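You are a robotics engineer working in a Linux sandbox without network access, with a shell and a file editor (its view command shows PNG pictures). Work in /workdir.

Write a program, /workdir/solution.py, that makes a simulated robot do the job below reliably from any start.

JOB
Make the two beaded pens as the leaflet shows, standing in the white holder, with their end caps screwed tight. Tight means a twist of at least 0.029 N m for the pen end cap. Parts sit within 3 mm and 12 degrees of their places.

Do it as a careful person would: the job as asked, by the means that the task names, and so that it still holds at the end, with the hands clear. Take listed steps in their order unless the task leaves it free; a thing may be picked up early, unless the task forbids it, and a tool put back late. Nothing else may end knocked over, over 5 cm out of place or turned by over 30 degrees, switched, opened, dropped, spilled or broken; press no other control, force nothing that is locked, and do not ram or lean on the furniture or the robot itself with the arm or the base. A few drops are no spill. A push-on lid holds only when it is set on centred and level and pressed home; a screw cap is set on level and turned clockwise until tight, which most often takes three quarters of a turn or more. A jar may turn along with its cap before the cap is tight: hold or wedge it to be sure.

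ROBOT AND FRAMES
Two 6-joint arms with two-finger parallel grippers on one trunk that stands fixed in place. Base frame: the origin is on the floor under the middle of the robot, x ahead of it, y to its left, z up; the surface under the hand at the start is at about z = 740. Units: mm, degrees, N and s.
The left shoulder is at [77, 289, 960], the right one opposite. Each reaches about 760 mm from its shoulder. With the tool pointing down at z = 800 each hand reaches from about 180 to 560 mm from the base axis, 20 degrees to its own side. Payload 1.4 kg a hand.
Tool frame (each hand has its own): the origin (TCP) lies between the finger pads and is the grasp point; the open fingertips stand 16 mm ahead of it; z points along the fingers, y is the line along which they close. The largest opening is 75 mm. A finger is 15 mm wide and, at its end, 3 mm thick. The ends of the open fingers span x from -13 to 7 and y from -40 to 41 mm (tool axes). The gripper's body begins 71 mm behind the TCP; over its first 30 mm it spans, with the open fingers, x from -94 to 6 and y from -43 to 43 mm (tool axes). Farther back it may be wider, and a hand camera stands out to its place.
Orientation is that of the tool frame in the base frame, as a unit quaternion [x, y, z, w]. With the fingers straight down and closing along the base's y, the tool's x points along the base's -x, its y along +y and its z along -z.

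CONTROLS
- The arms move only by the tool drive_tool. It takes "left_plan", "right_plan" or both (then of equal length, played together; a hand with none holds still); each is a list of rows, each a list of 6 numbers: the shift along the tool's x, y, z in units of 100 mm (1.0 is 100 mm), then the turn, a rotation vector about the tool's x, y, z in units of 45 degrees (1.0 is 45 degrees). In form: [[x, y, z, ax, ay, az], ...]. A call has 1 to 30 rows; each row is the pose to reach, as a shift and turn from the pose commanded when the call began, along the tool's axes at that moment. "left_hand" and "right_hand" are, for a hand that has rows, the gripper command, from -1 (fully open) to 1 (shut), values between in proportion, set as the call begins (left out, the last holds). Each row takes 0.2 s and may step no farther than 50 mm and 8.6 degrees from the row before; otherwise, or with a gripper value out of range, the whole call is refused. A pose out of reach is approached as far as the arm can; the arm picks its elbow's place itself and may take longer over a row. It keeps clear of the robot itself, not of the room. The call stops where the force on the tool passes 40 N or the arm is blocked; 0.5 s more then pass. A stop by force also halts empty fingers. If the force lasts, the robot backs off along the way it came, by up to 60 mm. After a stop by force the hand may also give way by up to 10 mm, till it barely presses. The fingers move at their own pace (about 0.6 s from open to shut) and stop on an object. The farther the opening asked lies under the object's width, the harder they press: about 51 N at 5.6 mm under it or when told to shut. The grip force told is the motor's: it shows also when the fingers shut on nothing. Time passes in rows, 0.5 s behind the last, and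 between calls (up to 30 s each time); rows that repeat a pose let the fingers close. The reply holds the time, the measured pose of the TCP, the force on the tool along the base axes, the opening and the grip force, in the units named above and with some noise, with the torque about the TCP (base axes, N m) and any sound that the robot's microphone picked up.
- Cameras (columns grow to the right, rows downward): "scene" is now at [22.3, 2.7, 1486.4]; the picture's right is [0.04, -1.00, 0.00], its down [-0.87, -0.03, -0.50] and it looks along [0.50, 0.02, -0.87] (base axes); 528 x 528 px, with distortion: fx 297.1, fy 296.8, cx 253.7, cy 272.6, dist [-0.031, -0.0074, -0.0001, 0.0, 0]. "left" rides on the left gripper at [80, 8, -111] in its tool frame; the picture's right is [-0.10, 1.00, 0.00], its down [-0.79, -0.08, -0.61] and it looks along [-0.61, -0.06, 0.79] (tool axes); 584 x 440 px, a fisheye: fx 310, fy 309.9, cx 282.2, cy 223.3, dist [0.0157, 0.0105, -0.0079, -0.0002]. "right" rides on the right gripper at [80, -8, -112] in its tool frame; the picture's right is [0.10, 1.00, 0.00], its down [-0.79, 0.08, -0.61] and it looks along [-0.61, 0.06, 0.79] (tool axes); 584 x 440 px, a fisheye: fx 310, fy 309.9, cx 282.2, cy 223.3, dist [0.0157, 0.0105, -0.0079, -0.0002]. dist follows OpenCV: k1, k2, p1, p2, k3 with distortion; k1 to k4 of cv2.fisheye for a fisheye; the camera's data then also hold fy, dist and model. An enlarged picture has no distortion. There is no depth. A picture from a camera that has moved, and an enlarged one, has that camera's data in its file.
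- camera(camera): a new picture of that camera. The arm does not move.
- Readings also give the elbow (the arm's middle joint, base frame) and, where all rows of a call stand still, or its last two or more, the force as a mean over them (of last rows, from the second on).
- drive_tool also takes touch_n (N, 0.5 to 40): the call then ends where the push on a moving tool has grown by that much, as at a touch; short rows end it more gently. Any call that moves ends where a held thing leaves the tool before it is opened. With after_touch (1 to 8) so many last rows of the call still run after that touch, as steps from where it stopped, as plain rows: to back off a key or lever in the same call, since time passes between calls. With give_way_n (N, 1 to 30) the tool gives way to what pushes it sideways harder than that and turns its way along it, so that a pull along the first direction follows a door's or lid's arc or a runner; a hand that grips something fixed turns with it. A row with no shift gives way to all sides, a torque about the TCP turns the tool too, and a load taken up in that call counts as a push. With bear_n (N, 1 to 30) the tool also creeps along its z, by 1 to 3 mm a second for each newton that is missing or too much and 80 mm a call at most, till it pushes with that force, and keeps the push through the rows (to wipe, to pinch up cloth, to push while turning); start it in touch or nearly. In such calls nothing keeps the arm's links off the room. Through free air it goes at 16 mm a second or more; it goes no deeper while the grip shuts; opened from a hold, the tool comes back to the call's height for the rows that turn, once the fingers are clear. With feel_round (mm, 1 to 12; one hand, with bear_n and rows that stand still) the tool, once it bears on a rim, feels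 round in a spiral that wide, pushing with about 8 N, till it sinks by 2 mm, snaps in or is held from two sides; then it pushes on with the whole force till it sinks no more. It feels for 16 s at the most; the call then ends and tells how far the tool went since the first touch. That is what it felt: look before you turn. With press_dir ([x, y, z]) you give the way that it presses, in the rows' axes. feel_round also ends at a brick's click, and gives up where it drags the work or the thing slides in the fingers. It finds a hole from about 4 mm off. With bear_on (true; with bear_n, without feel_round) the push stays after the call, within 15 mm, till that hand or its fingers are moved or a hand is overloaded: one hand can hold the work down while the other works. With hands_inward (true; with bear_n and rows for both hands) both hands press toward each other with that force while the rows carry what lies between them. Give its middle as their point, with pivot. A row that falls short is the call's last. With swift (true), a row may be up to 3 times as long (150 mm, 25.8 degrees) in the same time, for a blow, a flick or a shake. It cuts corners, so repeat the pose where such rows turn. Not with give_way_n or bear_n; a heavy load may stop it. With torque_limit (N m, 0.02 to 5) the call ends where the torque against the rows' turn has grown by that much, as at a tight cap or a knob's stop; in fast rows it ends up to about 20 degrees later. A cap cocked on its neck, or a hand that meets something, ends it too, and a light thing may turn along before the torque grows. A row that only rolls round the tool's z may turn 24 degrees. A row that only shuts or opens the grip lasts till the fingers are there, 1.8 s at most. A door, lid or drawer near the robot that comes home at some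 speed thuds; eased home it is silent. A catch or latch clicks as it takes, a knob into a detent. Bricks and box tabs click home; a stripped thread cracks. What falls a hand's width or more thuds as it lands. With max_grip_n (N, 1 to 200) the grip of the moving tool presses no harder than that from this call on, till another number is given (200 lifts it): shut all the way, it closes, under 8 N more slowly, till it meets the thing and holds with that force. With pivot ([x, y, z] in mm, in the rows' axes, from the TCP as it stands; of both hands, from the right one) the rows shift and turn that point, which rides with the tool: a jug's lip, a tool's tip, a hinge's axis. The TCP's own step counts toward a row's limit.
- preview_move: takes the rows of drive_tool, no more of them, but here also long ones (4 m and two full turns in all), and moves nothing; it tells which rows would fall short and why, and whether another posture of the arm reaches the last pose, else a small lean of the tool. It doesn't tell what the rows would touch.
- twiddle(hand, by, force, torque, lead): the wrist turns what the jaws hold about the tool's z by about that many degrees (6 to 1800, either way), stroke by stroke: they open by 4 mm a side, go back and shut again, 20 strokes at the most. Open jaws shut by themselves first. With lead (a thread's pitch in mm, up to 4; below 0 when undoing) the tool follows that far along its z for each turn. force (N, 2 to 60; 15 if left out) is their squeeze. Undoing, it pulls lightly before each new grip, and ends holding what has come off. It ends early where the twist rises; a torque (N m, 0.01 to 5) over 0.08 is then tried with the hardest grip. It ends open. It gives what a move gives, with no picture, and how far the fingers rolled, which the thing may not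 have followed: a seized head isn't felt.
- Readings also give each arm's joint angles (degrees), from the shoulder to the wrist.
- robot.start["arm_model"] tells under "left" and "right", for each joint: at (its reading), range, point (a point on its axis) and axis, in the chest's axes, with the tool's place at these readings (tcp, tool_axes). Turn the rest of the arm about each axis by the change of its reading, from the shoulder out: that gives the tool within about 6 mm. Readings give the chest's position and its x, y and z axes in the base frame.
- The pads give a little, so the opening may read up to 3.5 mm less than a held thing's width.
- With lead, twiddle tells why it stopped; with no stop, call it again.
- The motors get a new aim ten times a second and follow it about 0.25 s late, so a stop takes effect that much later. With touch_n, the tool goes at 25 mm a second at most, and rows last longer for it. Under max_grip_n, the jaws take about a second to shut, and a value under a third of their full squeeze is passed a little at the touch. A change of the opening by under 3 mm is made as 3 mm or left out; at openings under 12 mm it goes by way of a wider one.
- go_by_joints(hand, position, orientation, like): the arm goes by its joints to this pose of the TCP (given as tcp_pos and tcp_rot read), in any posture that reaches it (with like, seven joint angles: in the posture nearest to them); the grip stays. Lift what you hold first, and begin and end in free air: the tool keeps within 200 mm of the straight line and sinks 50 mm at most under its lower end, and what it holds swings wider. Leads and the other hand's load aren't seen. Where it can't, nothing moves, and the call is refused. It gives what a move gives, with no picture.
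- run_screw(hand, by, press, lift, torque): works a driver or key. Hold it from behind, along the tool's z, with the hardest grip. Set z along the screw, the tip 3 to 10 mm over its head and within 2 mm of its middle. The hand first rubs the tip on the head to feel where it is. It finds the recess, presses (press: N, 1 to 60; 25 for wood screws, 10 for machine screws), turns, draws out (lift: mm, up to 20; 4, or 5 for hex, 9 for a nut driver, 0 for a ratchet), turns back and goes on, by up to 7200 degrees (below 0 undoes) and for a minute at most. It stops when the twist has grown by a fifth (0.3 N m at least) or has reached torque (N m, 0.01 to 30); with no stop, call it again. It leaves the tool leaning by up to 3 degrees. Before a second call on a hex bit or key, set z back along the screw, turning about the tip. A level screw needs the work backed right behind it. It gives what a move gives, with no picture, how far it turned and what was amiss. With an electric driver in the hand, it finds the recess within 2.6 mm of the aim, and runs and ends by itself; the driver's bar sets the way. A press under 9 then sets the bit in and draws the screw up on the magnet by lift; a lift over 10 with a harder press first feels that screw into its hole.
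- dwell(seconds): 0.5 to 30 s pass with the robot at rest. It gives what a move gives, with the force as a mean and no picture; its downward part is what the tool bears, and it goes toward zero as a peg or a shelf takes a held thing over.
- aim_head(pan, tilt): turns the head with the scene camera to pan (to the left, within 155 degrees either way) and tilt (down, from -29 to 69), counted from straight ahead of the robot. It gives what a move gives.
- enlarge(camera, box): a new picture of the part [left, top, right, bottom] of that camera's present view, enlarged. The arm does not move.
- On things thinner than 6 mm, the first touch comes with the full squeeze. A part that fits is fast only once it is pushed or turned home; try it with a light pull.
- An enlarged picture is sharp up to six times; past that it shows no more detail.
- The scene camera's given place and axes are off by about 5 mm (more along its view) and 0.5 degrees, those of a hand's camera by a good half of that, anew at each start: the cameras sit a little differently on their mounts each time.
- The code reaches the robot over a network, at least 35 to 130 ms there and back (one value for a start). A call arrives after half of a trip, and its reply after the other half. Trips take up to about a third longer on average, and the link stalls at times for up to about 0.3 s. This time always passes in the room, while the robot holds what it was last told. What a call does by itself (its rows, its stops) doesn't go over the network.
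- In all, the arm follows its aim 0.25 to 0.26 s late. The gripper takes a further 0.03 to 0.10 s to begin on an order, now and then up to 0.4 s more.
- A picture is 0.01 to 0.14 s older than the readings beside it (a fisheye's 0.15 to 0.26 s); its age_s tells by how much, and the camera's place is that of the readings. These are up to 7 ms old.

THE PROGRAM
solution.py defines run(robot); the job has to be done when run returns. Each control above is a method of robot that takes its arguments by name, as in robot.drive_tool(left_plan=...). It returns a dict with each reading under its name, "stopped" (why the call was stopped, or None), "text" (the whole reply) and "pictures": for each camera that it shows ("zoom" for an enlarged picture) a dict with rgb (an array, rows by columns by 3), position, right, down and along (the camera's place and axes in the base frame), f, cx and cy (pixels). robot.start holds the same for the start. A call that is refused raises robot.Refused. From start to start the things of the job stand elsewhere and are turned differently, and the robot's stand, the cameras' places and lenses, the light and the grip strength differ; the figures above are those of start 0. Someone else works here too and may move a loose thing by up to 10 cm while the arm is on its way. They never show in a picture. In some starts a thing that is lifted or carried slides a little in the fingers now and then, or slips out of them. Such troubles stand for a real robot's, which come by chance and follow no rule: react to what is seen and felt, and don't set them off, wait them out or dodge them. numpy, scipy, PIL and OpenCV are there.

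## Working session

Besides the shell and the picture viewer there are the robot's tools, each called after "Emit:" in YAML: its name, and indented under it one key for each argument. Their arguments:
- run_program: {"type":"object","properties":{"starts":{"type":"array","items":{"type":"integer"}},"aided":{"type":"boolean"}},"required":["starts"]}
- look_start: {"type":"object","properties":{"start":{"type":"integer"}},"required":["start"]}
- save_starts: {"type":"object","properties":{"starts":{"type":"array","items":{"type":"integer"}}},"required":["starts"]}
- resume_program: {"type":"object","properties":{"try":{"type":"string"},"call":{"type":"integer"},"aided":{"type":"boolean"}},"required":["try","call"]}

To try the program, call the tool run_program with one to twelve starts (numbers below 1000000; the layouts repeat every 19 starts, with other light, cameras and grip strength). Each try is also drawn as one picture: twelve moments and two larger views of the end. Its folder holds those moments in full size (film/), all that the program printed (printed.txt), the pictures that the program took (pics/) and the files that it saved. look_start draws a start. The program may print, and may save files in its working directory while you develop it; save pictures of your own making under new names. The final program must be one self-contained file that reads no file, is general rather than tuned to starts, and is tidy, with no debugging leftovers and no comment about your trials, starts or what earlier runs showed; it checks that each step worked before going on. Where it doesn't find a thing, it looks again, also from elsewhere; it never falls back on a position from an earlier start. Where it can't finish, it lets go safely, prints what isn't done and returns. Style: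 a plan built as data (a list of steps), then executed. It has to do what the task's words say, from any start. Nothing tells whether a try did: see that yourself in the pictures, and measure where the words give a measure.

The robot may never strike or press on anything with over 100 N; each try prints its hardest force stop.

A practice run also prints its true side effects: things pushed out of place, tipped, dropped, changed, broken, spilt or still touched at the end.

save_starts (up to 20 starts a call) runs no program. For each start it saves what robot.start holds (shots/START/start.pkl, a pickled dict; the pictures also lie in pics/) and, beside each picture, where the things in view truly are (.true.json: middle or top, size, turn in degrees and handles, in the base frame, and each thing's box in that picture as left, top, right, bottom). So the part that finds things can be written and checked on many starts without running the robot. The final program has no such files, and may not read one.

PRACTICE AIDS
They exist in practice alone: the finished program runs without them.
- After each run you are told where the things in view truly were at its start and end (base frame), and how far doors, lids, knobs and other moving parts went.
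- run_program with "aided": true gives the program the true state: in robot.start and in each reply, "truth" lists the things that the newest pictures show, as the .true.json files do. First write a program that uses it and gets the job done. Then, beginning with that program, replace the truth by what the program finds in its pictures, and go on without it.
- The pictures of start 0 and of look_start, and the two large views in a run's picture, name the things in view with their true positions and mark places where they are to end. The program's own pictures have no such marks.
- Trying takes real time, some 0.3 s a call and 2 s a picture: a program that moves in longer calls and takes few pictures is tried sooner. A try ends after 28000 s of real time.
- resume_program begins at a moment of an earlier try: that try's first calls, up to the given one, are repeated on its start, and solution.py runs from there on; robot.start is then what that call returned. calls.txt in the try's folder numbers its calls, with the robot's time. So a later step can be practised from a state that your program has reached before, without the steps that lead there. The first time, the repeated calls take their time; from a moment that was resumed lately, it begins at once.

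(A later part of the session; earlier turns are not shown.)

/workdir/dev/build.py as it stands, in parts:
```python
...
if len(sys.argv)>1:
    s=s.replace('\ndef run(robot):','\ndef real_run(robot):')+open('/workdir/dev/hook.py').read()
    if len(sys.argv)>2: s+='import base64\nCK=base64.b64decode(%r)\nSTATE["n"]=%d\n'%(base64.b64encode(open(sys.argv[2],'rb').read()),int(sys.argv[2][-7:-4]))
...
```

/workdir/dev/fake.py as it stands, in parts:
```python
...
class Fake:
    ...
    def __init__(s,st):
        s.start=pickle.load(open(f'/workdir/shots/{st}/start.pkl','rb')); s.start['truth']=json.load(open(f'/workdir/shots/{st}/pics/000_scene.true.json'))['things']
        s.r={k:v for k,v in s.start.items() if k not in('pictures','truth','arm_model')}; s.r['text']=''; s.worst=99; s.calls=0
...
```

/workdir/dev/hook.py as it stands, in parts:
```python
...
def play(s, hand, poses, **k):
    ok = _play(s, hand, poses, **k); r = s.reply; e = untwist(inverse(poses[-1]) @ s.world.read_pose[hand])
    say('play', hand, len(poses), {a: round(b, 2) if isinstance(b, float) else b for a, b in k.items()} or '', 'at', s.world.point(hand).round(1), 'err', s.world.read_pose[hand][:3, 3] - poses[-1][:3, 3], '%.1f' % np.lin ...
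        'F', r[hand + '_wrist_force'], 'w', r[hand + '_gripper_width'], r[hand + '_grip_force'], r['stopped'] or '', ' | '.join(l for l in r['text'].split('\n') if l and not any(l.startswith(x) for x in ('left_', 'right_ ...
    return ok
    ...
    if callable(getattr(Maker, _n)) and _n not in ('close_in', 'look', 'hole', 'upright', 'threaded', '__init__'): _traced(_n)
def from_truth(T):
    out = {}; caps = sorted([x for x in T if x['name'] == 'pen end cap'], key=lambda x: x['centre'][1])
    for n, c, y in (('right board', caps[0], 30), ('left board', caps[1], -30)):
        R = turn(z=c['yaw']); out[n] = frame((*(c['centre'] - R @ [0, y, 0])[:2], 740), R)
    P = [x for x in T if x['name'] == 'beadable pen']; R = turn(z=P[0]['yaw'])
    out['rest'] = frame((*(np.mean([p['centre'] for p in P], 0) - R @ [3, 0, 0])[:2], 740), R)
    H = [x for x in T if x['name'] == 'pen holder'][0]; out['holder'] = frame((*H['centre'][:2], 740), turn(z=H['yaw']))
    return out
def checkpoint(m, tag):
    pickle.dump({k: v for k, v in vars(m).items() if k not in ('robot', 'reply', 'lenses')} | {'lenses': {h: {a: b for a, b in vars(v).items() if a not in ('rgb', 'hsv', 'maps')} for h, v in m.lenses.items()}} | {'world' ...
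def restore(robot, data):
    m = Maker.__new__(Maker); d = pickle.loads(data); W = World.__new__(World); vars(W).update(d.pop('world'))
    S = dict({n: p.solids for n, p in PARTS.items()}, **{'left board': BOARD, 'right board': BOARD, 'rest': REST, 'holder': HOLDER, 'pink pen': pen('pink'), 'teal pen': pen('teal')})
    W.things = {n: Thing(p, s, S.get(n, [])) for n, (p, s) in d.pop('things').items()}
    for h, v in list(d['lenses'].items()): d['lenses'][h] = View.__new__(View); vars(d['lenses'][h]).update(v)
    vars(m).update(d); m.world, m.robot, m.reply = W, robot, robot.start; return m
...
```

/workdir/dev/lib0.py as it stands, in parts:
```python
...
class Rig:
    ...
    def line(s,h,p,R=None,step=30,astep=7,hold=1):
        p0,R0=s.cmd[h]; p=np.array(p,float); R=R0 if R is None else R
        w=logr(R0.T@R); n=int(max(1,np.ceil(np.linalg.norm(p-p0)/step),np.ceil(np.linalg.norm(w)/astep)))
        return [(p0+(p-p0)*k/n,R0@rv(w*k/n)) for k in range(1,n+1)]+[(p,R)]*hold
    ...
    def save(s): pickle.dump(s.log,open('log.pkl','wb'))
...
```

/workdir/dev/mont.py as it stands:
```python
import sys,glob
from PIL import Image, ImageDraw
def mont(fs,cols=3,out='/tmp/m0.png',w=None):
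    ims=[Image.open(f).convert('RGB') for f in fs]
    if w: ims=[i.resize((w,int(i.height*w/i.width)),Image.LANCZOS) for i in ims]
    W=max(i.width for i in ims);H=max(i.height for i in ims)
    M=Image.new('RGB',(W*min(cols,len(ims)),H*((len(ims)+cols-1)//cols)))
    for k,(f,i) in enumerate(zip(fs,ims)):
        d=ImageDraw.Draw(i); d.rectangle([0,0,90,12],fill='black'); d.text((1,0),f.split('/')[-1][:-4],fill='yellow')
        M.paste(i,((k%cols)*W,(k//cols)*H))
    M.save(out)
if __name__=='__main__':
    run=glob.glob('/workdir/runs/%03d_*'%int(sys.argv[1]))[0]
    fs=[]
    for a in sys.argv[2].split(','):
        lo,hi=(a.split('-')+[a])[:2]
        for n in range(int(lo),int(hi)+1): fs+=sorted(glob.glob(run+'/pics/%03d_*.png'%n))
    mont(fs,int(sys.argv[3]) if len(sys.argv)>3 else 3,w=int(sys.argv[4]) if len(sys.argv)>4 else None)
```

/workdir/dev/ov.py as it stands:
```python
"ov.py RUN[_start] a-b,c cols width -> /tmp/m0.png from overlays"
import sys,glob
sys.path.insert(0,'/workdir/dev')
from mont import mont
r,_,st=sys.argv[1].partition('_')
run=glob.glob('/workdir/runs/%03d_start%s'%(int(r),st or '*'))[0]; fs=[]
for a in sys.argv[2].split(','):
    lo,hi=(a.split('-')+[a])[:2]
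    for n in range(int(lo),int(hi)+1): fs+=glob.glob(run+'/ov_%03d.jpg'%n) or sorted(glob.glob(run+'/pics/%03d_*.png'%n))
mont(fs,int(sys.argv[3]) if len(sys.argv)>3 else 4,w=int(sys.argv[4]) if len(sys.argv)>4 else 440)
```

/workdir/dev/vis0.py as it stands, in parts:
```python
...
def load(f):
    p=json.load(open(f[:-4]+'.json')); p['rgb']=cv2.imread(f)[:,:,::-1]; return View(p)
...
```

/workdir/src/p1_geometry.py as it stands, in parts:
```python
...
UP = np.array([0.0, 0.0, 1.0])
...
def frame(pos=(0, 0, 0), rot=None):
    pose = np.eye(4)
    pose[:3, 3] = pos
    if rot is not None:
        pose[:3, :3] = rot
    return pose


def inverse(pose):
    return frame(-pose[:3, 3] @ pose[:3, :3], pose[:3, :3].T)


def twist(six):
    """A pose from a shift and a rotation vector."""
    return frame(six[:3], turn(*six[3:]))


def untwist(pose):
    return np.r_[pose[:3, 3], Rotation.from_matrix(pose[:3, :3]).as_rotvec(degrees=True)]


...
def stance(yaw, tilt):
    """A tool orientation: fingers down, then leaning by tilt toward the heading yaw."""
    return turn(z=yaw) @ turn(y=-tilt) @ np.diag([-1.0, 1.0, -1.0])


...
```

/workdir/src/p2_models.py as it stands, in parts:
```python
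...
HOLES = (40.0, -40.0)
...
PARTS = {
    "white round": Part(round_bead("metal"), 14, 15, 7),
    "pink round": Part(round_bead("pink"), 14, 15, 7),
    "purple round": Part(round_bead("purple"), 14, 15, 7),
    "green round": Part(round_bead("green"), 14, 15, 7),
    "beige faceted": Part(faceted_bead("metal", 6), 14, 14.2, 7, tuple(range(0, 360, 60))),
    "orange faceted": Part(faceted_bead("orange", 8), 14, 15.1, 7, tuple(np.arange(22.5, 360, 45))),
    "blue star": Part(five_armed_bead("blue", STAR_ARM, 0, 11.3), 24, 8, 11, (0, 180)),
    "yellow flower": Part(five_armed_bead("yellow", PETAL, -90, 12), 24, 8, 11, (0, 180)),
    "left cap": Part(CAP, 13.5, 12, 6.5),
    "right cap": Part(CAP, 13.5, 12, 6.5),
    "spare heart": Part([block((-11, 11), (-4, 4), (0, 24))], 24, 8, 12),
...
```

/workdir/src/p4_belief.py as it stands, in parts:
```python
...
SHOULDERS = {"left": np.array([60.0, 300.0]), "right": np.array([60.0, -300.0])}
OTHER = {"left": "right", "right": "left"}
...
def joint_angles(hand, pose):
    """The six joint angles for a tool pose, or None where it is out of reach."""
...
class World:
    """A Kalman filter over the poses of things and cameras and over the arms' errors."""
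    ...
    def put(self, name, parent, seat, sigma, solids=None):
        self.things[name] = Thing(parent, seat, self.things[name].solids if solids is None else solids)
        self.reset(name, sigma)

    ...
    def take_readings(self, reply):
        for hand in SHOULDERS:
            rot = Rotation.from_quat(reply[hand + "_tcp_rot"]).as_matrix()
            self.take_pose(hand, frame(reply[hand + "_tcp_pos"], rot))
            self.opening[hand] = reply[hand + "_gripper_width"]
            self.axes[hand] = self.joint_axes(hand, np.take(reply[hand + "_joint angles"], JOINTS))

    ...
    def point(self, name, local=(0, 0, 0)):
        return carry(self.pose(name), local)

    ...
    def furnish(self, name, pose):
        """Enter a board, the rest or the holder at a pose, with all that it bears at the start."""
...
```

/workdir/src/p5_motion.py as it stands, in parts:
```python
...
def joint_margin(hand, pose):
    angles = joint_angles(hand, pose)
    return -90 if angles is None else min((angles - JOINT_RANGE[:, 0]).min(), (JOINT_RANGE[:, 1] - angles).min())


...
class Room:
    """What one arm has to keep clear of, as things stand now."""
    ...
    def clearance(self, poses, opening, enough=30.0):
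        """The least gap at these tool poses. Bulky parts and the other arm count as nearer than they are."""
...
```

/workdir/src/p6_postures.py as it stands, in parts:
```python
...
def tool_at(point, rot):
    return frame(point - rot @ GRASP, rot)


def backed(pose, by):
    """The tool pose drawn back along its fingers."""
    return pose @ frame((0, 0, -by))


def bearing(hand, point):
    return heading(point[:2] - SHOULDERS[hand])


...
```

```bash
cd /workdir && grep -v "fit .* OK" runs/012_start2/log.txt | cut -c1-170 | sed "s/holder \[488.0, 78.0\] yaw 78.0 tilt 0 z 740.0 |//" | grep -v "play left 3\|play left 2 \|TRUTH back\|TRUTH shut"; python3 dev/ov.py 012 287-330 6 300
```

```text
287  352.8 play left 15  at [500.2 118.2 911.7] err [ 1.41 -3.77  4.58] 1.5 F [0.1, -0.3, 2.1] w 10.7 16.0  
288  352.8 TRUTH first  le pen [497.0, 117.0] yaw -44.0 tilt 0 z 746.0 | nd cap [498.0, 117.0] yaw -133.0 tilt 0 z 893.0 |
288  352.8 torque [-0.01, 0.03, 0.0] cap [500.94 117.09 894.25] grasp [502.19 113.7  902.36]
290  354.1 TRUTH open  le pen [496.0, 116.0] yaw -44.0 tilt 0 z 746.0 | nd cap [496.0, 116.0] yaw -133.0 tilt 0 z 893.0 |
290  354.1 torque [0.01, -0.01, -0.03] cap [499.93 117.53 894.02] grasp [502.29 113.72 902.18]
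291  358.5 play left 18  at [490.2 120.6 900.6] err [-5.43  5.23 -8.41] 1.9 F [-1.3, 0.0, 0.3] w 20.7 0.0  
292  358.5    fit right left cap FAIL 0.00 [0. 0. 0. 0. 0. 0.]
293  358.5 torque [0.01, -0.01, -0.01] cap [500.09 119.12 893.98] grasp [494.71 120.4  889.79]
297  364.8 play left 7 {'max_grip_n': 15, 'left_hand': 1.0} at [496.9 115.9 905.8] err [ 1.6 -1.3  1.2] 0.3 F [0.2, -0.1, 0.1] w 10.7 16.8  
298  364.8    fit right left cap FAIL 0.00 [-2.65  1.12 -0.25 -2.14  0.85 -1.12]
298  364.8 torque [-0.03, 0.05, 0.03] cap [500.09 119.12 893.98] grasp [501.09 118.   895.71]
299  369.1 play left 18  at [499.7 122.6 910.6] err [-0.36  0.43  0.73] 0.4 F [-0.6, 0.8, -0.8] w 10.7 16.9  
300  369.1 TRUTH turned 0  le pen [498.0, 117.0] yaw -134.0 tilt 1 z 750.0 | nd cap [499.0, 117.0] yaw 135.0 tilt 1 z 897.0 
300  369.1 torque [-0.03, -0.05, 0.02] cap [502.37 118.46 896.78] grasp [501.35 117.71 898.82]
302  370.4 TRUTH open  le pen [498.0, 117.0] yaw -134.0 tilt 1 z 746.0 | nd cap [500.0, 116.0] yaw 135.0 tilt 1 z 893.0 |
302  370.4 torque [0.03, -0.01, 0.02] cap [503.1  118.71 896.27] grasp [501.69 118.26 900.1 ]
303  374.7 play left 18  at [495.2 117.6 909.7] err [-0.19  1.65 -0.6 ] 0.3 F [-0.9, -0.2, 0.0] w 20.7 0.0  
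304  374.7    fit right left cap FAIL 0.00 [0. 0. 0. 0. 0. 0.]
305  374.7 torque [-0.02, 0.01, 0.0] cap [502.81 118.38 896.08] grasp [500.69 120.09 901.61]
308  380.1 play left 7 {'max_grip_n': 15, 'left_hand': 1.0} at [499.5 117.1 913.3] err [1.  0.4 0.5] 0.3 F [-1.0, -0.4, 0.8] w 10.7 15.7  
309  380.1 torque [0.0, -0.03, 0.01] cap [502.52 118.31 896.14] grasp [503.94 118.85 903.36]
310  384.4 play left 18  at [498.1 118.4 911.2] err [ 0.2  -3.99  3.37] 0.8 F [-1.4, -0.2, 0.4] w 10.7 14.9  
311  384.4 TRUTH turned 1  le pen [497.0, 116.0] yaw -176.0 tilt 1 z 746.0 | nd cap [496.0, 115.0] yaw 45.0 tilt 1 z 893.0 |
311  384.4 torque [-0.05, -0.02, 0.04] cap [497.96 115.4  894.33] grasp [499.1  114.01 901.5 ]
313  385.7 TRUTH open  le pen [496.0, 115.0] yaw -177.0 tilt 1 z 746.0 | nd cap [496.0, 113.0] yaw 45.0 tilt 1 z 893.0 |
313  385.7 torque [-0.01, 0.01, 0.03] cap [499.25 116.35 894.71] grasp [498.83 114.44 900.65]
314  390.1 play left 18  at [494.2 119.9 906.4] err [-1.49  3.25 -3.33] 1.0 F [-0.6, 1.3, -0.4] w 20.7 0.0  
315  390.1    fit right left cap FAIL 0.42 [-1.68  1.3  -0.29  0.13  0.14  0.04]
316  390.1 torque [0.0, 0.0, -0.02] cap [499.57 117.14 894.73] grasp [498.16 120.85 895.73]
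320  396.4 play left 7 {'max_grip_n': 15, 'left_hand': 1.0} at [495.4 116.1 908.9] err [-0.9  0.7 -3.4] 0.1 F [-0.2, -0.8, 0.7] w 10.7 18.0  
321  396.4    fit right left cap FAIL 0.00 [ 1.7  -2.4   0.56  0.2   1.45 -0.28]
321  396.4 torque [-0.01, 0.04, 0.02] cap [499.57 117.14 894.73] grasp [499.68 118.   898.88]
322  400.7 play left 18  at [500.1 119.6 910.5] err [ 0.75 -2.    0.57] 0.4 F [-1.3, 0.3, -0.3] w 10.7 17.6  
323  400.7 TRUTH turned 2  le pen [498.0, 115.0] yaw 103.0 tilt 2 z 747.0 | nd cap [500.0, 113.0] yaw -44.0 tilt 2 z 894.0 |
323  400.7 torque [-0.02, -0.01, 0.0] cap [502.55 114.97 895.78] grasp [502.86 115.01 900.  ]
325  402.1 TRUTH open  le pen [498.0, 115.0] yaw 103.0 tilt 2 z 746.0 | nd cap [500.0, 113.0] yaw -44.0 tilt 2 z 893.0 |
325  402.1 torque [0.02, -0.04, 0.01] cap [502.75 114.81 895.92] grasp [502.76 115.16 900.96]
326  406.4 play left 18  at [494.1 116.5 909.8] err [-1.51  1.54 -0.01] 0.6 F [-0.6, 0.5, -0.4] w 20.7 0.1  
327  406.4    fit right left cap FAIL 0.00 [0. 0. 0. 0. 0. 0.]
328  406.4 torque [-0.04, -0.02, -0.02] cap [502.58 114.89 895.8 ] grasp [499.01 118.24 900.89]
330  410.4 play left 7 {'max_grip_n': 15, 'left_hand': 1.0} at [498.9 112.9 913. ] err [ 0.3 -0.3  0.2] 0.3 F [-0.7, -0.1, 0.1] w 10.7 17.3  
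331  410.4 torque [0.0, -0.03, -0.03] cap [502.86 114.88 895.9 ] grasp [503.42 114.79 903.07]
332  414.7 play left 18  at [498.6 118.9 911.5] err [ 0.15 -3.81  3.06] 1.2 F [-0.9, 0.8, 0.7] w 10.7 17.5  
333  414.7 TRUTH turned 3  le pen [497.0, 116.0] yaw 67.0 tilt 1 z 746.0 | nd cap [497.0, 114.0] yaw -135.0 tilt 1 z 893.0 |
333  414.7 torque [0.0, 0.01, 0.01] cap [499.39 114.65 893.67] grasp [499.71 114.37 900.87]
335  416.1 TRUTH open  le pen [497.0, 115.0] yaw 67.0 tilt 2 z 746.0 | nd cap [496.0, 113.0] yaw -135.0 tilt 2 z 893.0 |
335  416.1 torque [-0.05, -0.03, 0.0] cap [499.46 116.99 892.21] grasp [498.78 115.82 896.63]
336  420.4 play left 18  at [495.3 120.3 909.8] err [-0.29  3.72 -1.45] 0.5 F [-1.4, 0.4, -0.7] w 20.7 0.0  
338  420.4 torque [-0.03, -0.04, 0.0] cap [501.16 117.52 893.27] grasp [499.27 121.73 898.65]
340  424.7 play left 7 {'max_grip_n': 15, 'left_hand': 1.0} at [498.1 116.3 910.6] err [0.7 0.7 0.4] 0.3 F [0.0, 0.4, 0.3] w 10.7 16.6  
341  424.7 torque [0.03, -0.03, 0.0] cap [500.98 117.57 893.28] grasp [502.44 118.37 900.63]
342  429.1 play left 18  at [499.5 118.1 911.7] err [ 0.46 -3.56  1.24] 0.7 F [0.0, 0.4, -0.2] w 10.7 16.6  
343  429.1 TRUTH turned 4  le pen [497.0, 116.0] yaw 14.0 tilt 1 z 746.0 | nd cap [498.0, 114.0] yaw 136.0 tilt 2 z 893.0 |
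343  429.1 torque [-0.06, -0.03, 0.04] cap [498.77 114.46 891.94] grasp [500.21 113.39 899.43]
345  430.2 TRUTH open  le pen [497.0, 115.0] yaw 14.0 tilt 2 z 746.0 | nd cap [498.0, 113.0] yaw 135.0 tilt 2 z 893.0 |
345  430.2 torque [0.0, 0.01, 0.03] cap [498.77 115.33 891.52] grasp [497.65 113.78 897.1 ]
346  434.5 play left 18  at [495.3 120.5 912.1] err [-0.05  3.15 -0.46] 0.4 F [-1.0, 1.0, 0.1] w 20.7 0.0  
348  434.5 torque [0.0, -0.01, 0.02] cap [500.15 116.63 892.67] grasp [499.45 120.71 900.44]
350  438.8 play left 7 {'max_grip_n': 15, 'left_hand': 1.0} at [496.7 115.5 908.8] err [ 0.6  0.  -1. ] 0.6 F [0.0, -0.1, 1.3] w 10.7 16.4  
351  438.8 torque [-0.02, 0.02, 0.0] cap [500.19 116.65 892.72] grasp [501.12 117.4  898.8 ]
352  443.1 play left 18  at [498.7 118.2 911.6] err [-0.71 -3.15  0.67] 0.7 F [-1.5, 0.4, -0.5] w 10.7 16.9  
353  443.1 TRUTH turned 5  le pen [497.0, 115.0] yaw -76.0 tilt 2 z 747.0 | nd cap [498.0, 113.0] yaw 45.0 tilt 2 z 894.0 |
353  443.1 torque [-0.04, 0.01, -0.04] cap [497.91 113.89 893.  ] grasp [499.33 113.36 899.24]
355  444.4 TRUTH open  le pen [498.0, 115.0] yaw -76.0 tilt 2 z 746.0 | nd cap [499.0, 113.0] yaw 45.0 tilt 2 z 893.0 |
355  444.4 torque [-0.01, 0.0, 0.0] cap [499.26 114.33 893.12] grasp [499.22 114.15 899.88]
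356  448.8 play left 18  at [494.3 119.3 911.1] err [-1.11  2.14 -0.38] 0.7 F [-1.3, 0.5, 0.7] w 20.7 0.1  
358  448.8 torque [-0.01, -0.02, 0.0] cap [500.37 116.14 893.93] grasp [498.49 119.4  900.25]
361  454.2 play left 7 {'max_grip_n': 15, 'left_hand': 1.0} at [497.1 114.4 911.4] err [ 0.5  0.  -0.3] 0.1 F [1.3, -0.3, 1.2] w 10.7 16.8  
362  454.2 torque [0.01, 0.0, 0.0] cap [500.78 116.21 893.36] grasp [501.82 116.35 901.05]
363  458.5 play left 18  at [498.5 118.9 911.5] err [-1.06 -3.01  1.34] 0.4 F [-1.7, 0.0, 0.0] w 10.7 16.5  
364  458.5 TRUTH turned 6  le pen [497.0, 115.0] yaw -124.0 tilt 2 z 746.0 | nd cap [498.0, 113.0] yaw -45.0 tilt 2 z 893.0 
364  458.5 torque [-0.04, -0.04, -0.01] cap [497.85 114.8  891.87] grasp [498.87 114.2  899.68]
366  459.9 TRUTH open  le pen [498.0, 115.0] yaw -124.0 tilt 2 z 746.0 | nd cap [499.0, 113.0] yaw -45.0 tilt 2 z 893.0 |
366  459.9 torque [0.01, -0.02, -0.01] cap [499.27 114.96 892.2 ] grasp [497.72 114.32 898.95]
367  464.2 play left 18  at [495.9 120.3 910.6] err [ 0.43  2.57 -1.25] 0.6 F [-1.0, 1.3, 0.2] w 20.7 0.1  
369  464.2 torque [-0.02, -0.01, -0.03] cap [499.95 116.34 892.42] grasp [499.38 120.44 898.39]
371  468.2 play left 7 {'max_grip_n': 15, 'left_hand': 1.0} at [496.  115.  908.6] err [0.7 0.  0.1] 0.3 F [0.1, 0.0, 0.8] w 10.7 16.5  
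372  468.2 torque [0.0, 0.04, -0.01] cap [500.23 116.39 892.5 ] grasp [500.5  116.88 898.6 ]
373  472.6 play left 18  at [500.3 119.2 911.9] err [ 0.36 -1.96  0.66] 0.3 F [-1.3, -0.7, -0.1] w 10.7 16.5  
374  472.6 TRUTH turned 7  le pen [498.0, 116.0] yaw 165.0 tilt 2 z 748.0 | nd cap [500.0, 114.0] yaw -137.0 tilt 2 z 894.0 
374  472.6 torque [-0.02, -0.03, 0.02] cap [500.26 114.37 893.78] grasp [501.25 114.43 899.99]
376  473.9 TRUTH open  le pen [498.0, 116.0] yaw 165.0 tilt 2 z 746.0 | nd cap [500.0, 114.0] yaw -137.0 tilt 2 z 893.0 |
376  473.9 torque [0.01, 0.0, -0.01] cap [500.51 114.78 893.09] grasp [501.52 114.86 899.58]
377  478.2 play left 18  at [494.1 118.3 910.9] err [-1.51  1.72 -0.41] 0.6 F [-0.5, 0.3, -0.9] w 20.7 0.0  
379  478.2 torque [0.03, 0.0, -0.05] cap [500.93 115.55 893.21] grasp [498.25 119.39 899.57]
382  483.4 play left 7 {'max_grip_n': 15, 'left_hand': 1.0} at [497.6 114.  910.6] err [ 1.1 -0.1  0.4] 0.4 F [-0.4, 0.4, 1.3] w 10.7 17.6  
383  483.4 torque [0.03, 0.03, 0.01] cap [501.25 115.67 893.23] grasp [502.16 115.98 900.62]
384  487.8 play left 18  at [499.2 118.9 911.2] err [-0.1  -2.74  0.64] 0.4 F [-1.2, 0.7, -0.5] w 10.7 18.3  
385  487.8 TRUTH turned 8  le pen [497.0, 116.0] yaw 116.0 tilt 1 z 746.0 | nd cap [498.0, 114.0] yaw 133.0 tilt 2 z 893.0 |
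385  487.8 torque [-0.02, -0.01, -0.04] cap [498.   114.61 891.27] grasp [499.27 114.13 898.8 ]
385  487.8 CHECKPOINT end
```

View /tmp/m0.png

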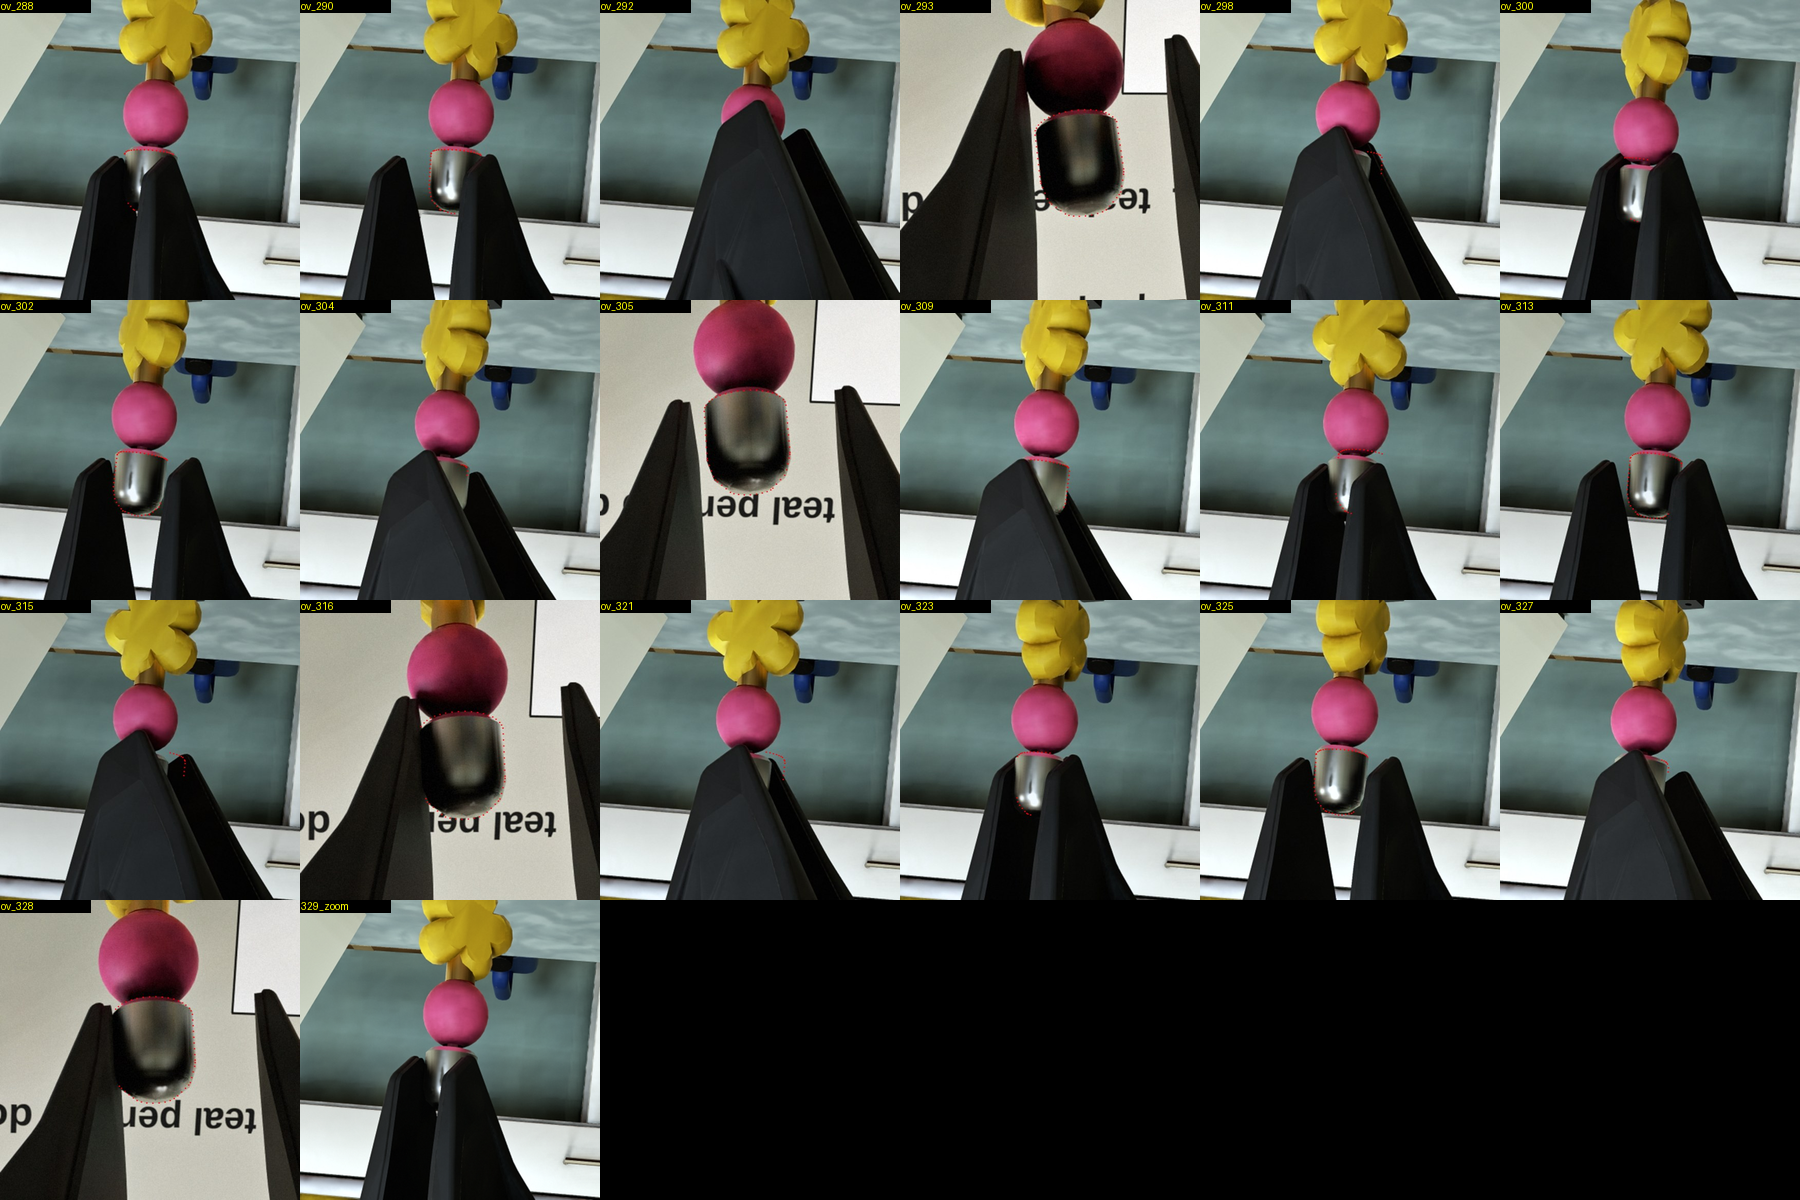

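```bash
cd /workdir && cat > /tmp/chain.py <<'E'
import glob,pickle,sys
for f in sorted(glob.glob('/workdir/src/p[1-2]*.py')): exec(open(f).read())
np.set_printoptions(precision=1,suppress=True,linewidth=200)
def rp(r,h): return frame(r[h+'_tcp_pos'],Rotation.from_quat(r[h+'_tcp_rot']).as_matrix())
R=pickle.load(open(sys.argv[1],'rb')); h=sys.argv[2]; cmd=None
for i,(n,kw,r) in enumerate(R):
    if h+'_tcp_pos' not in r: continue
    if cmd is None: cmd=rp(r,h); continue
    if h+'_plan' in kw:
        cmd=cmd@twist(np.array(kw[h+'_plan'][-1])*np.repeat([100,45],3)); p=rp(r,h)
        print(i,len(kw[h+'_plan']),p[:3,3],'read-cmd',p[:3,3]-cmd[:3,3],cmd[:3,:3]@untwist(inverse(cmd)@p)[3:],r[h+'_wrist_force'])
E
python3 /tmp/chain.py runs/009_start2/rec.pkl left | awk 'NR<30 || NR%3==0' | cut -c1-130; echo; python3 /tmp/chain.py runs/012_start2/rec.pkl left | head -24| cut -c1-130
```

```text
1 12 [ 360.   342.2 1072.5] read-cmd [-1.  -0.1  0.1] [ 0.   0.4 -0.2] [0.8, 0.1, 0.9]
8 11 [498.6 292.9 887. ] read-cmd [-0.9  0.7  0.9] [-0.1 -0.6  0.2] [-1.6, -0.3, -1.0]
10 11 [472.6  75.8 886. ] read-cmd [-0.4  0.7  2.3] [-0.5 -0.3  0.2] [-0.9, 0.2, -0.4]
12 7 [352.7 133.5 884.9] read-cmd [-0.9 -0.6 -2.2] [0.  0.3 0.2] [1.4, -2.0, 0.4]
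14 2 [352.8 133.7 885.7] read-cmd [-0.8 -0.4 -1.4] [-0.   0.2  0. ] [1.8, -0.5, 0.1]
15 16 [351.   54.5 816.8] read-cmd [-0.2  0.2  0.9] [-0.5 -0.3  0.5] [-0.9, 1.6, 0.7]
17 7 [351.1  64.8 782.8] read-cmd [-1.4 -0.5  1.4] [-0.4  0.2  0.1] [-0.8, 0.7, -0.6]
19 3 [352.8  66.  780.9] read-cmd [-2.  -0.9  1.4] [-0.2  0.3  0.3] [-0.5, 0.6, 0.9]
20 3 [355.5  67.4 780.2] read-cmd [-0.8 -1.5  2.5] [-0.4  0.1  0.3] [-0.6, 0.8, 0.9]
21 3 [354.7  68.1 778.5] read-cmd [-1. -2.  3.] [-0.4  0.1  0.3] [-0.5, -0.2, 0.2]
22 3 [354.6  68.8 776.1] read-cmd [-1.2 -2.4  2.3] [-0.4  0.1  0.3] [0.4, -0.2, -0.3]
24 7 [354.5  70.5 774.4] read-cmd [-1.3 -0.7  0.6] [-0.2  0.  -0.2] [0.5, -1.1, 0.8]
25 7 [354.4  72.3 804.2] read-cmd [-1.4  1.2 -4.6] [ 0.   0.3 -0.1] [1.6, 0.1, 0.1]
27 22 [471.1 109.6 924.4] read-cmd [-0.3 -0.3 -2.1] [ 0.3  0.3 -0.4] [-0.6, -0.7, -0.3]
28 9 [490.6 117.7 929. ] read-cmd [-0.9 -0.6 -0.2] [ 0.2 -0.2 -0.3] [-0.3, -0.6, 0.1]
34 7 [492.8 117.8 917. ] read-cmd [-2.6 -0.2 -1.6] [-0.4  0.3  0.2] [-0.9, -0.2, -0.1]
37 4 [494.6 118.7 912.8] read-cmd [-2.6  0.9 -1.2] [-0.1  0.6  0.1] [-0.4, -0.4, 0.5]
40 3 [496.6 117.6 915.8] read-cmd [-0.   0.9  1.9] [-0.1  0.1  0. ] [1.0, 0.9, -0.3]
43 4 [494.8 116.7 911.8] read-cmd [0.4 0.6 1.2] [ 0.1 -0.2 -0. ] [-0.5, 0.2, 0.1]
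44 3 [494.4 116.6 904.7] read-cmd [0.4 0.5 1.1] [0.3 0.1 0. ] [-0.1, 0.2, -0.3]
45 3 [495.6 116.1 897.3] read-cmd [1.3 0.  0.7] [0.3 0.1 0. ] [0.6, 0.1, 0.8]
46 3 [495.1 116.  889.6] read-cmd [ 1.5 -0.4 -0. ] [0.3 0.1 0. ] [-0.5, -0.3, -0.2]
47 2 [494.7 116.1 889.6] read-cmd [ 1.1 -0.3 -0. ] [ 0.1 -0.1  0. ] [-0.1, 0.3, 0.1]
49 4 [454.  135.1 907.2] read-cmd [ 3.1 -0.7  0.1] [-0.1 -0.4  0.2] [0.1, -0.2, -0.2]
51 2 [453.4 135.4 906.8] read-cmd [ 2.5 -0.4 -0.3] [-0.1 -0.1  0.2] [0.7, -0.6, -0.3]
52 12 [512.9 307.9 822. ] read-cmd [-0.2 -2.1  1.4] [-0.3 -0.2 -0.3] [-0.5, -0.1, 0.1]
54 8 [528.4 311.9 783.7] read-cmd [-2.4 -2.2  0.4] [-0.1  0.2 -0.5] [-0.2, -0.6, 0.3]
56 3 [532.8 311.8 783.3] read-cmd [-1.3 -2.4  0.7] [-0.1 -0.1 -0.4] [-1.9, 0.2, 0.4]
57 3 [533.8 312.4 780.6] read-cmd [-1.3 -2.1  0.4] [-0.1  0.1 -0.4] [-0.2, 0.1, 0.0]
58 3 [534.3 312.  779.6] read-cmd [-1.6 -2.2  0.6] [-0.1  0.1 -0.4] [-0.8, -0.4, 0.1]
65 15 [498.6 118.4 936.2] read-cmd [-0.8  1.2  0.7] [-0.3 -0.1  0.1] [-0.6, 0.8, 0.6]
70 3 [500.7 115.7 928.6] read-cmd [0.6 1.  2.1] [-0.2 -0.1  0.3] [-2.4, 1.0, -1.2]
75 3 [499.2 114.6 922. ] read-cmd [ 0.7 -0.3  3.1] [-0.3 -0.2  0.1] [-0.3, 0.3, -1.3]
78 3 [499.2 115.5 920. ] read-cmd [-0.5  0.   0.5] [-0.3 -0.1  0.1] [-0.6, 0.0, 0.6]
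83 3 [500.  115.5 916.5] read-cmd [ 0.6 -0.5  3. ] [-0.4 -0.2  0.2] [0.6, -0.1, -0.2]
87 3 [499.8 115.9 904.7] read-cmd [ 0.4 -0.2  3.2] [-0.4 -0.2  0.2] [-0.4, -0.2, 0.6]
91 4 [475.5 126.6 938.4] read-cmd [ 1.7 -0.1 -0.3] [-0.2 -0.4  0.2] [2.1, 0.0, 0.7]
136 2 [420.3 162.7 939.4] read-cmd [-0.2  1.2  1.7] [-0.1  0.2  0.2] [0.0, -0.6, -0.3]
141 3 [504.9 240.8 786.5] read-cmd [1.  0.5 2. ] [-0.  -0.3 -0.3] [0.1, 1.2, 1.6]
145 3 [503.7 237.2 779.9] read-cmd [ 0.7  0.1 -0.4] [-0.1 -0.1 -0.4] [0.5, 0.3, -0.2]
148 3 [502.2 239.1 780.3] read-cmd [-2.1  0.8 -4.8] [-0.   0.4 -0.1] [-0.4, -1.1, 0.1]
152 7 [505.  237.9 782.9] read-cmd [-1.2  0.5 -3.2] [-0.2  0.2  0.1] [0.8, -0.2, -0.2]
160 3 [497.1 115.5 935.7] read-cmd [0.3 0.4 0.3] [-0.4  0.1 -0.3] [0.7, 0.8, 0.6]
163 3 [496.  117.1 927.8] read-cmd [-0.2  0.6  1.4] [-0.1 -0.1 -0.2] [0.4, -0.3, 1.2]
168 3 [495.9 116.3 923.9] read-cmd [0.1 0.1 1.9] [-0.2 -0.1 -0.3] [-0.6, 1.1, 0.4]
173 3 [495.3 116.8 918.7] read-cmd [-0.5 -0.   2.7] [-0.2 -0.1 -0.3] [-0.5, -0.5, 0.3]
177 3 [496.1 117.2 907. ] read-cmd [-0.3 -0.7  2.9] [-0.3 -0.2 -0.1] [0.1, -0.4, 0.7]
181 4 [471.7 128.6 939.5] read-cmd [ 0.2 -0.4 -2.4] [-0.2 -0.2 -0.1] [-0.1, -0.1, -0.1]

2 15 [505.2 112.7 911.4] read-cmd [ 1.4 -3.8  4.6] [-1.2 -1.  -0.1] [0.1, -0.3, 2.1]
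4 2 [505.  112.7 911.2] read-cmd [ 1.2 -3.8  4.4] [-1.1 -0.9 -0.3] [-0.2, 0.2, 1.4]
6 18 [487.7 118.4 902.4] read-cmd [-4.2  1.5 -4.2] [-0.2  0.7 -0.3] [-1.3, 0.0, 0.3]
9 3 [491.4 117.2 903. ] read-cmd [-4.7  1.1 -6.2] [-0.1  0.8 -0.1] [-0.8, 1.1, -0.2]
10 3 [492.4 116.9 905.5] read-cmd [-5.   0.8 -6.2] [-0.1  0.8 -0.1] [-0.9, 0.2, 0.2]
11 3 [492.6 117.1 906.9] read-cmd [-5.4  0.7 -7.3] [ 0.   1.  -0.2] [-1.1, 0.2, 0.1]
12 7 [494.2 115.8 908.1] read-cmd [-3.8 -0.6 -6.1] [-0.   0.7  0. ] [0.2, -0.1, 0.1]
14 18 [504.7 117.4 910.3] read-cmd [-4.1 -0.2 -5.5] [ 0.2  0.6 -0.2] [-0.6, 0.8, -0.8]
16 2 [505.1 117.8 910.5] read-cmd [-3.7  0.2 -5.3] [ 0.1  0.6 -0.2] [-0.9, -0.2, -0.2]
18 18 [492.6 115.8 911.4] read-cmd [-3.9  1.9 -5.8] [-0.1  0.8 -0.3] [-0.9, -0.2, 0.0]
21 3 [494.3 114.5 910.9] read-cmd [-4.2  1.7 -6.3] [-0.1  0.8 -0.3] [-1.0, 0.7, -0.7]
22 3 [495.3 114.2 912.5] read-cmd [-4.1  1.4 -6. ] [-0.1  0.8 -0.3] [-0.9, 0.3, 0.1]
23 7 [496.3 114.6 913. ] read-cmd [-3.1  1.8 -5.5] [ 0.1  0.6 -0.2] [-1.0, -0.4, 0.8]
25 18 [503.1 113.3 910.7] read-cmd [-3.  -2.2 -2.2] [-0.5  0.1 -0. ] [-1.4, -0.2, 0.4]
27 2 [503.  113.8 910.5] read-cmd [-3.1 -1.7 -2.4] [-0.3  0.1 -0.1] [-0.1, 0.6, -0.1]
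29 18 [491.7 118.3 908. ] read-cmd [-4.6  1.6 -5.7] [-0.1  1.  -0.5] [-0.6, 1.3, -0.4]
32 3 [492.2 115.5 910.6] read-cmd [-5.3  1.9 -5.7] [ 0.1  1.  -0.2] [-0.3, 1.0, 0.0]
33 3 [494.3 114.8 914.6] read-cmd [-4.1  2.  -4.2] [ 0.1  0.8 -0.1] [-0.6, 0.5, -0.9]
34 3 [494.2 114.7 914.5] read-cmd [-3.4  1.9 -3.1] [ 0.1  0.8 -0.1] [1.4, -0.4, 0.2]
35 7 [493.3 115.4 911.1] read-cmd [-4.3  2.6 -6.5] [ 0.2  0.9 -0.1] [-0.2, -0.8, 0.7]
37 18 [505.1 114.6 910.3] read-cmd [-3.6  0.6 -6.1] [ 0.4  0.5 -0.2] [-1.3, 0.3, -0.3]
39 2 [505.1 114.7 910.8] read-cmd [-3.6  0.7 -5.6] [ 0.4  0.5 -0.1] [-1.3, 0.9, -0.5]
41 18 [491.5 114.8 911.3] read-cmd [-5.1  2.2 -5.5] [-0.1  0.9 -0.1] [-0.6, 0.5, -0.4]
44 3 [495.5 111.5 913.3] read-cmd [-3.8  1.7 -4.9] [-0.   0.8 -0.1] [-0.9, 0.2, 0.2]
```

```bash
cd /workdir && cat > /tmp/lag.py <<'E'
import glob,pickle,sys
for f in sorted(glob.glob('/workdir/src/p[1-4]*.py')): exec(open(f).read())
np.set_printoptions(precision=2,suppress=True,linewidth=200)
def rp(r,h): return frame(r[h+'_tcp_pos'],Rotation.from_quat(r[h+'_tcp_rot']).as_matrix())
from PIL import Image, ImageDraw
im=Image.new('RGB',(1500,1000),'white'); D=ImageDraw.Draw(im); row=0
for run,h in (('009_start2','left'),('009_start2','right'),('008_start18','left'),('008_start21','left')):
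    try: R=pickle.load(open(f'runs/{run}/rec.pkl','rb'))
    except Exception as e: print(run,e); continue
    cmd=None; X=[]
    for i,(n,kw,r) in enumerate(R):
        if h+'_tcp_pos' not in r: continue
        if cmd is None: cmd=rp(r,h); q0=joint_angles(h,cmd); continue
        if h+'_plan' in kw:
            cmd=cmd@twist(np.array(kw[h+'_plan'][-1])*np.repeat([100,45],3)); q=joint_angles(h,rp(r,h)); c=joint_angles(h,cmd)
            X.append((c-q0,q-c,q-q0)); q0=q
    X=np.array(X)
    for j in range(6):
        ox,oy=j*250+125,row*250+125; D.line([ox-120,oy,ox+120,oy],'gray'); D.line([ox,oy-120,ox,oy+120],'gray'); D.text((ox-120,oy-120),f'{run} {h} j{j}',fill='black')
        for d,l,_ in X[:,:,j]:
            x=ox+np.sign(d)*(min(abs(d),1)*80+min(max(abs(d)-1,0),10)*4); y=oy-l*130; D.ellipse([x-2,y-2,x+2,y+2],fill='red')
    row+=1
im.save('/tmp/m0.png')
E
ls runs; python3 /tmp/lag.py
```

```text
002_start1
003_start2
004_start2
005_start18
005_start2
005_start21
006_start2
007_start2
008_start2
009_start2
010_start2
011_start2
012_start2
008_start18 [Errno 2] No such file or directory: 'runs/008_start18/rec.pkl'
008_start21 [Errno 2] No such file or directory: 'runs/008_start21/rec.pkl'
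```

View /tmp/m0.png

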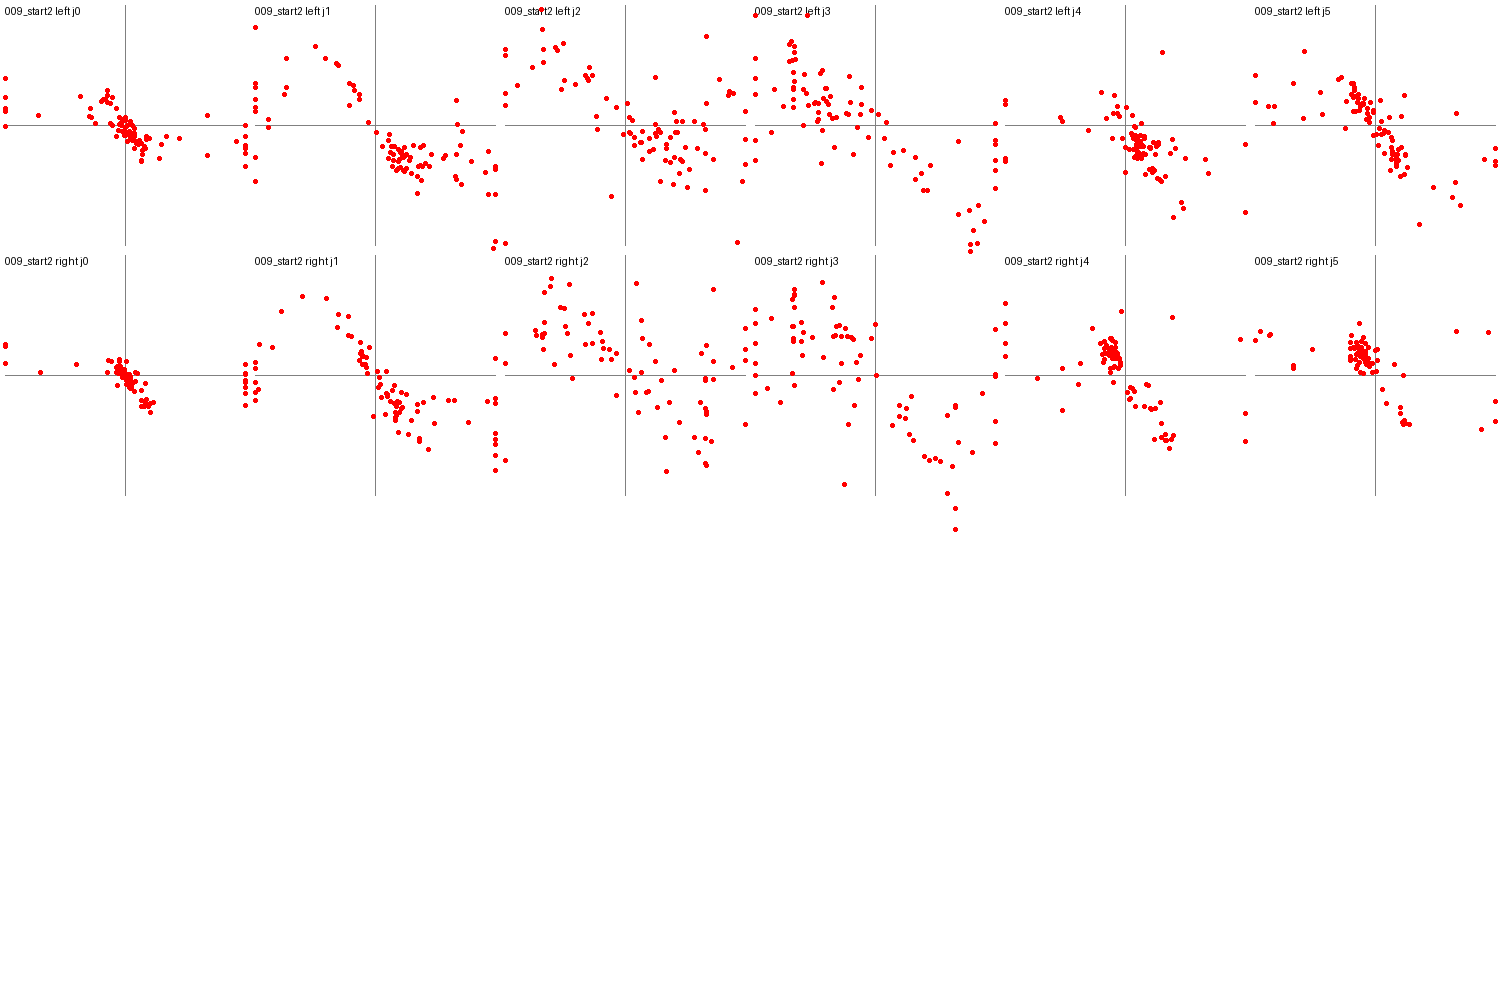

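```bash
cd /workdir && cat > /tmp/hold.py <<'E'
import glob,pickle,sys,json,time
for f in sorted(glob.glob('/workdir/src/p[1-6]*.py')): exec(open(f).read())
src=open('/workdir/dev/hook.py').read(); exec(src[src.index('def from_truth'):src.index('def checkpoint')])
np.set_printoptions(precision=1,suppress=True,linewidth=200)
ORD={'pink pen':['white round','beige faceted','yellow flower','pink round','left cap'],'teal pen':['purple round','blue star','orange faceted','green round','right cap']}
for st in range(19):
    s=pickle.load(open(f'/workdir/shots/{st}/start.pkl','rb')); T=json.load(open(f'/workdir/shots/{st}/pics/000_scene.true.json'))['things']
    W=World(s)
    for n,p in from_truth(T).items(): W.furnish(n,p)
    holes=sorted(HOLES,key=lambda x:-W.point('holder',(x,0,0))[1]); out=''
    for pn,x in zip(ORD,holes):
        W.put(pn,'holder',frame((x,0,6)),[0]*6); z=80
        for n in ORD[pn]: W.put(n,pn,frame((0,0,z)),[0]*6); z+=PARTS[n].height
        for h in SHOULDERS:
            room=Room(W,h,ignore=[OTHER[h],pn]+ORD[pn][:4]); best=[]
            for a in range(-70,71,10):
                for t in (58,61,64,67,70,73,76):
                    pt=W.point(pn,60*UP); p=tool_at(pt,stance(bearing(h,pt)+a,t))
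                    if joint_margin(h,p)>5: best.append((round(room.clearance([p,backed(p,30)],24)),a,t))
            best.sort(reverse=True); out+=f' | {pn[:4]} {h[0]} {best[0]} n>5:{sum(b[0]>5 for b in best)}'
    print(st,out)
E
python3 /tmp/hold.py
```

```text
0  | pink l (20, 0, 61) n>5:40 | pink r (20, -70, 61) n>5:21 | teal l (20, 60, 61) n>5:23 | teal r (20, 70, 64) n>5:47
1  | pink l (18, 20, 58) n>5:26 | pink r (18, 60, 58) n>5:15 | teal l (20, 60, 61) n>5:27 | teal r (20, 70, 64) n>5:48
2  | pink l (20, 40, 61) n>5:43 | pink r (20, 0, 61) n>5:22 | teal l (20, 70, 64) n>5:34 | teal r (20, 0, 64) n>5:51
3  | pink l (20, -70, 64) n>5:28 | pink r (16, -10, 58) n>5:14 | teal l (20, 60, 61) n>5:31 | teal r (20, 70, 64) n>5:55
4  | pink l (18, 10, 58) n>5:26 | pink r (20, 40, 64) n>5:28 | teal l (20, 50, 61) n>5:14 | teal r (20, 20, 64) n>5:37
5  | pink l (20, 10, 61) n>5:47 | pink r (20, 30, 61) n>5:33 | teal l (20, 60, 61) n>5:16 | teal r (20, 0, 61) n>5:32
6  | pink l (20, -20, 61) n>5:42 | pink r (18, 60, 58) n>5:24 | teal l (7, 60, 58) n>5:4 | teal r (20, 70, 64) n>5:34
7  | pink l (20, -10, 61) n>5:38 | pink r (18, 20, 58) n>5:9 | teal l (20, 40, 61) n>5:19 | teal r (20, -20, 61) n>5:30
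8  | pink l (20, 60, 64) n>5:45 | pink r (20, 0, 64) n>5:37 | teal l (20, -40, 64) n>5:13 | teal r (20, 70, 64) n>5:13
9  | pink l (18, 60, 58) n>5:32 | pink r (20, 70, 64) n>5:44 | teal l (20, -60, 64) n>5:21 | teal r (20, 60, 64) n>5:27
10  | pink l (20, 0, 64) n>5:32 | pink r (20, 20, 61) n>5:14 | teal l (20, 60, 61) n>5:18 | teal r (20, 0, 61) n>5:39
11  | pink l (20, 0, 61) n>5:33 | pink r (19, -70, 61) n>5:17 | teal l (20, 70, 61) n>5:21 | teal r (20, -10, 61) n>5:37
12  | pink l (18, 70, 58) n>5:35 | pink r (20, 20, 64) n>5:23 | teal l (20, 60, 61) n>5:20 | teal r (20, 70, 64) n>5:46
13  | pink l (20, 10, 61) n>5:36 | pink r (20, 50, 64) n>5:36 | teal l (20, 60, 61) n>5:12 | teal r (20, 10, 61) n>5:32
14  | pink l (20, 0, 61) n>5:25 | pink r (18, 50, 58) n>5:8 | teal l (20, 70, 61) n>5:42 | teal r (20, 20, 64) n>5:39
15  | pink l (20, -10, 61) n>5:38 | pink r (20, 40, 64) n>5:27 | teal l (20, 60, 61) n>5:19 | teal r (20, 60, 64) n>5:44
16  | pink l (18, 10, 58) n>5:28 | pink r (18, -60, 58) n>5:18 | teal l (20, 50, 61) n>5:18 | teal r (20, 70, 64) n>5:48
17  | pink l (20, 70, 61) n>5:28 | pink r (20, 20, 64) n>5:22 | teal l (20, 50, 61) n>5:18 | teal r (18, 60, 58) n>5:38
18  | pink l (19, -20, 64) n>5:26 | pink r (16, 0, 58) n>5:6 | teal l (20, 60, 64) n>5:31 | teal r (20, 0, 64) n>5:42
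```

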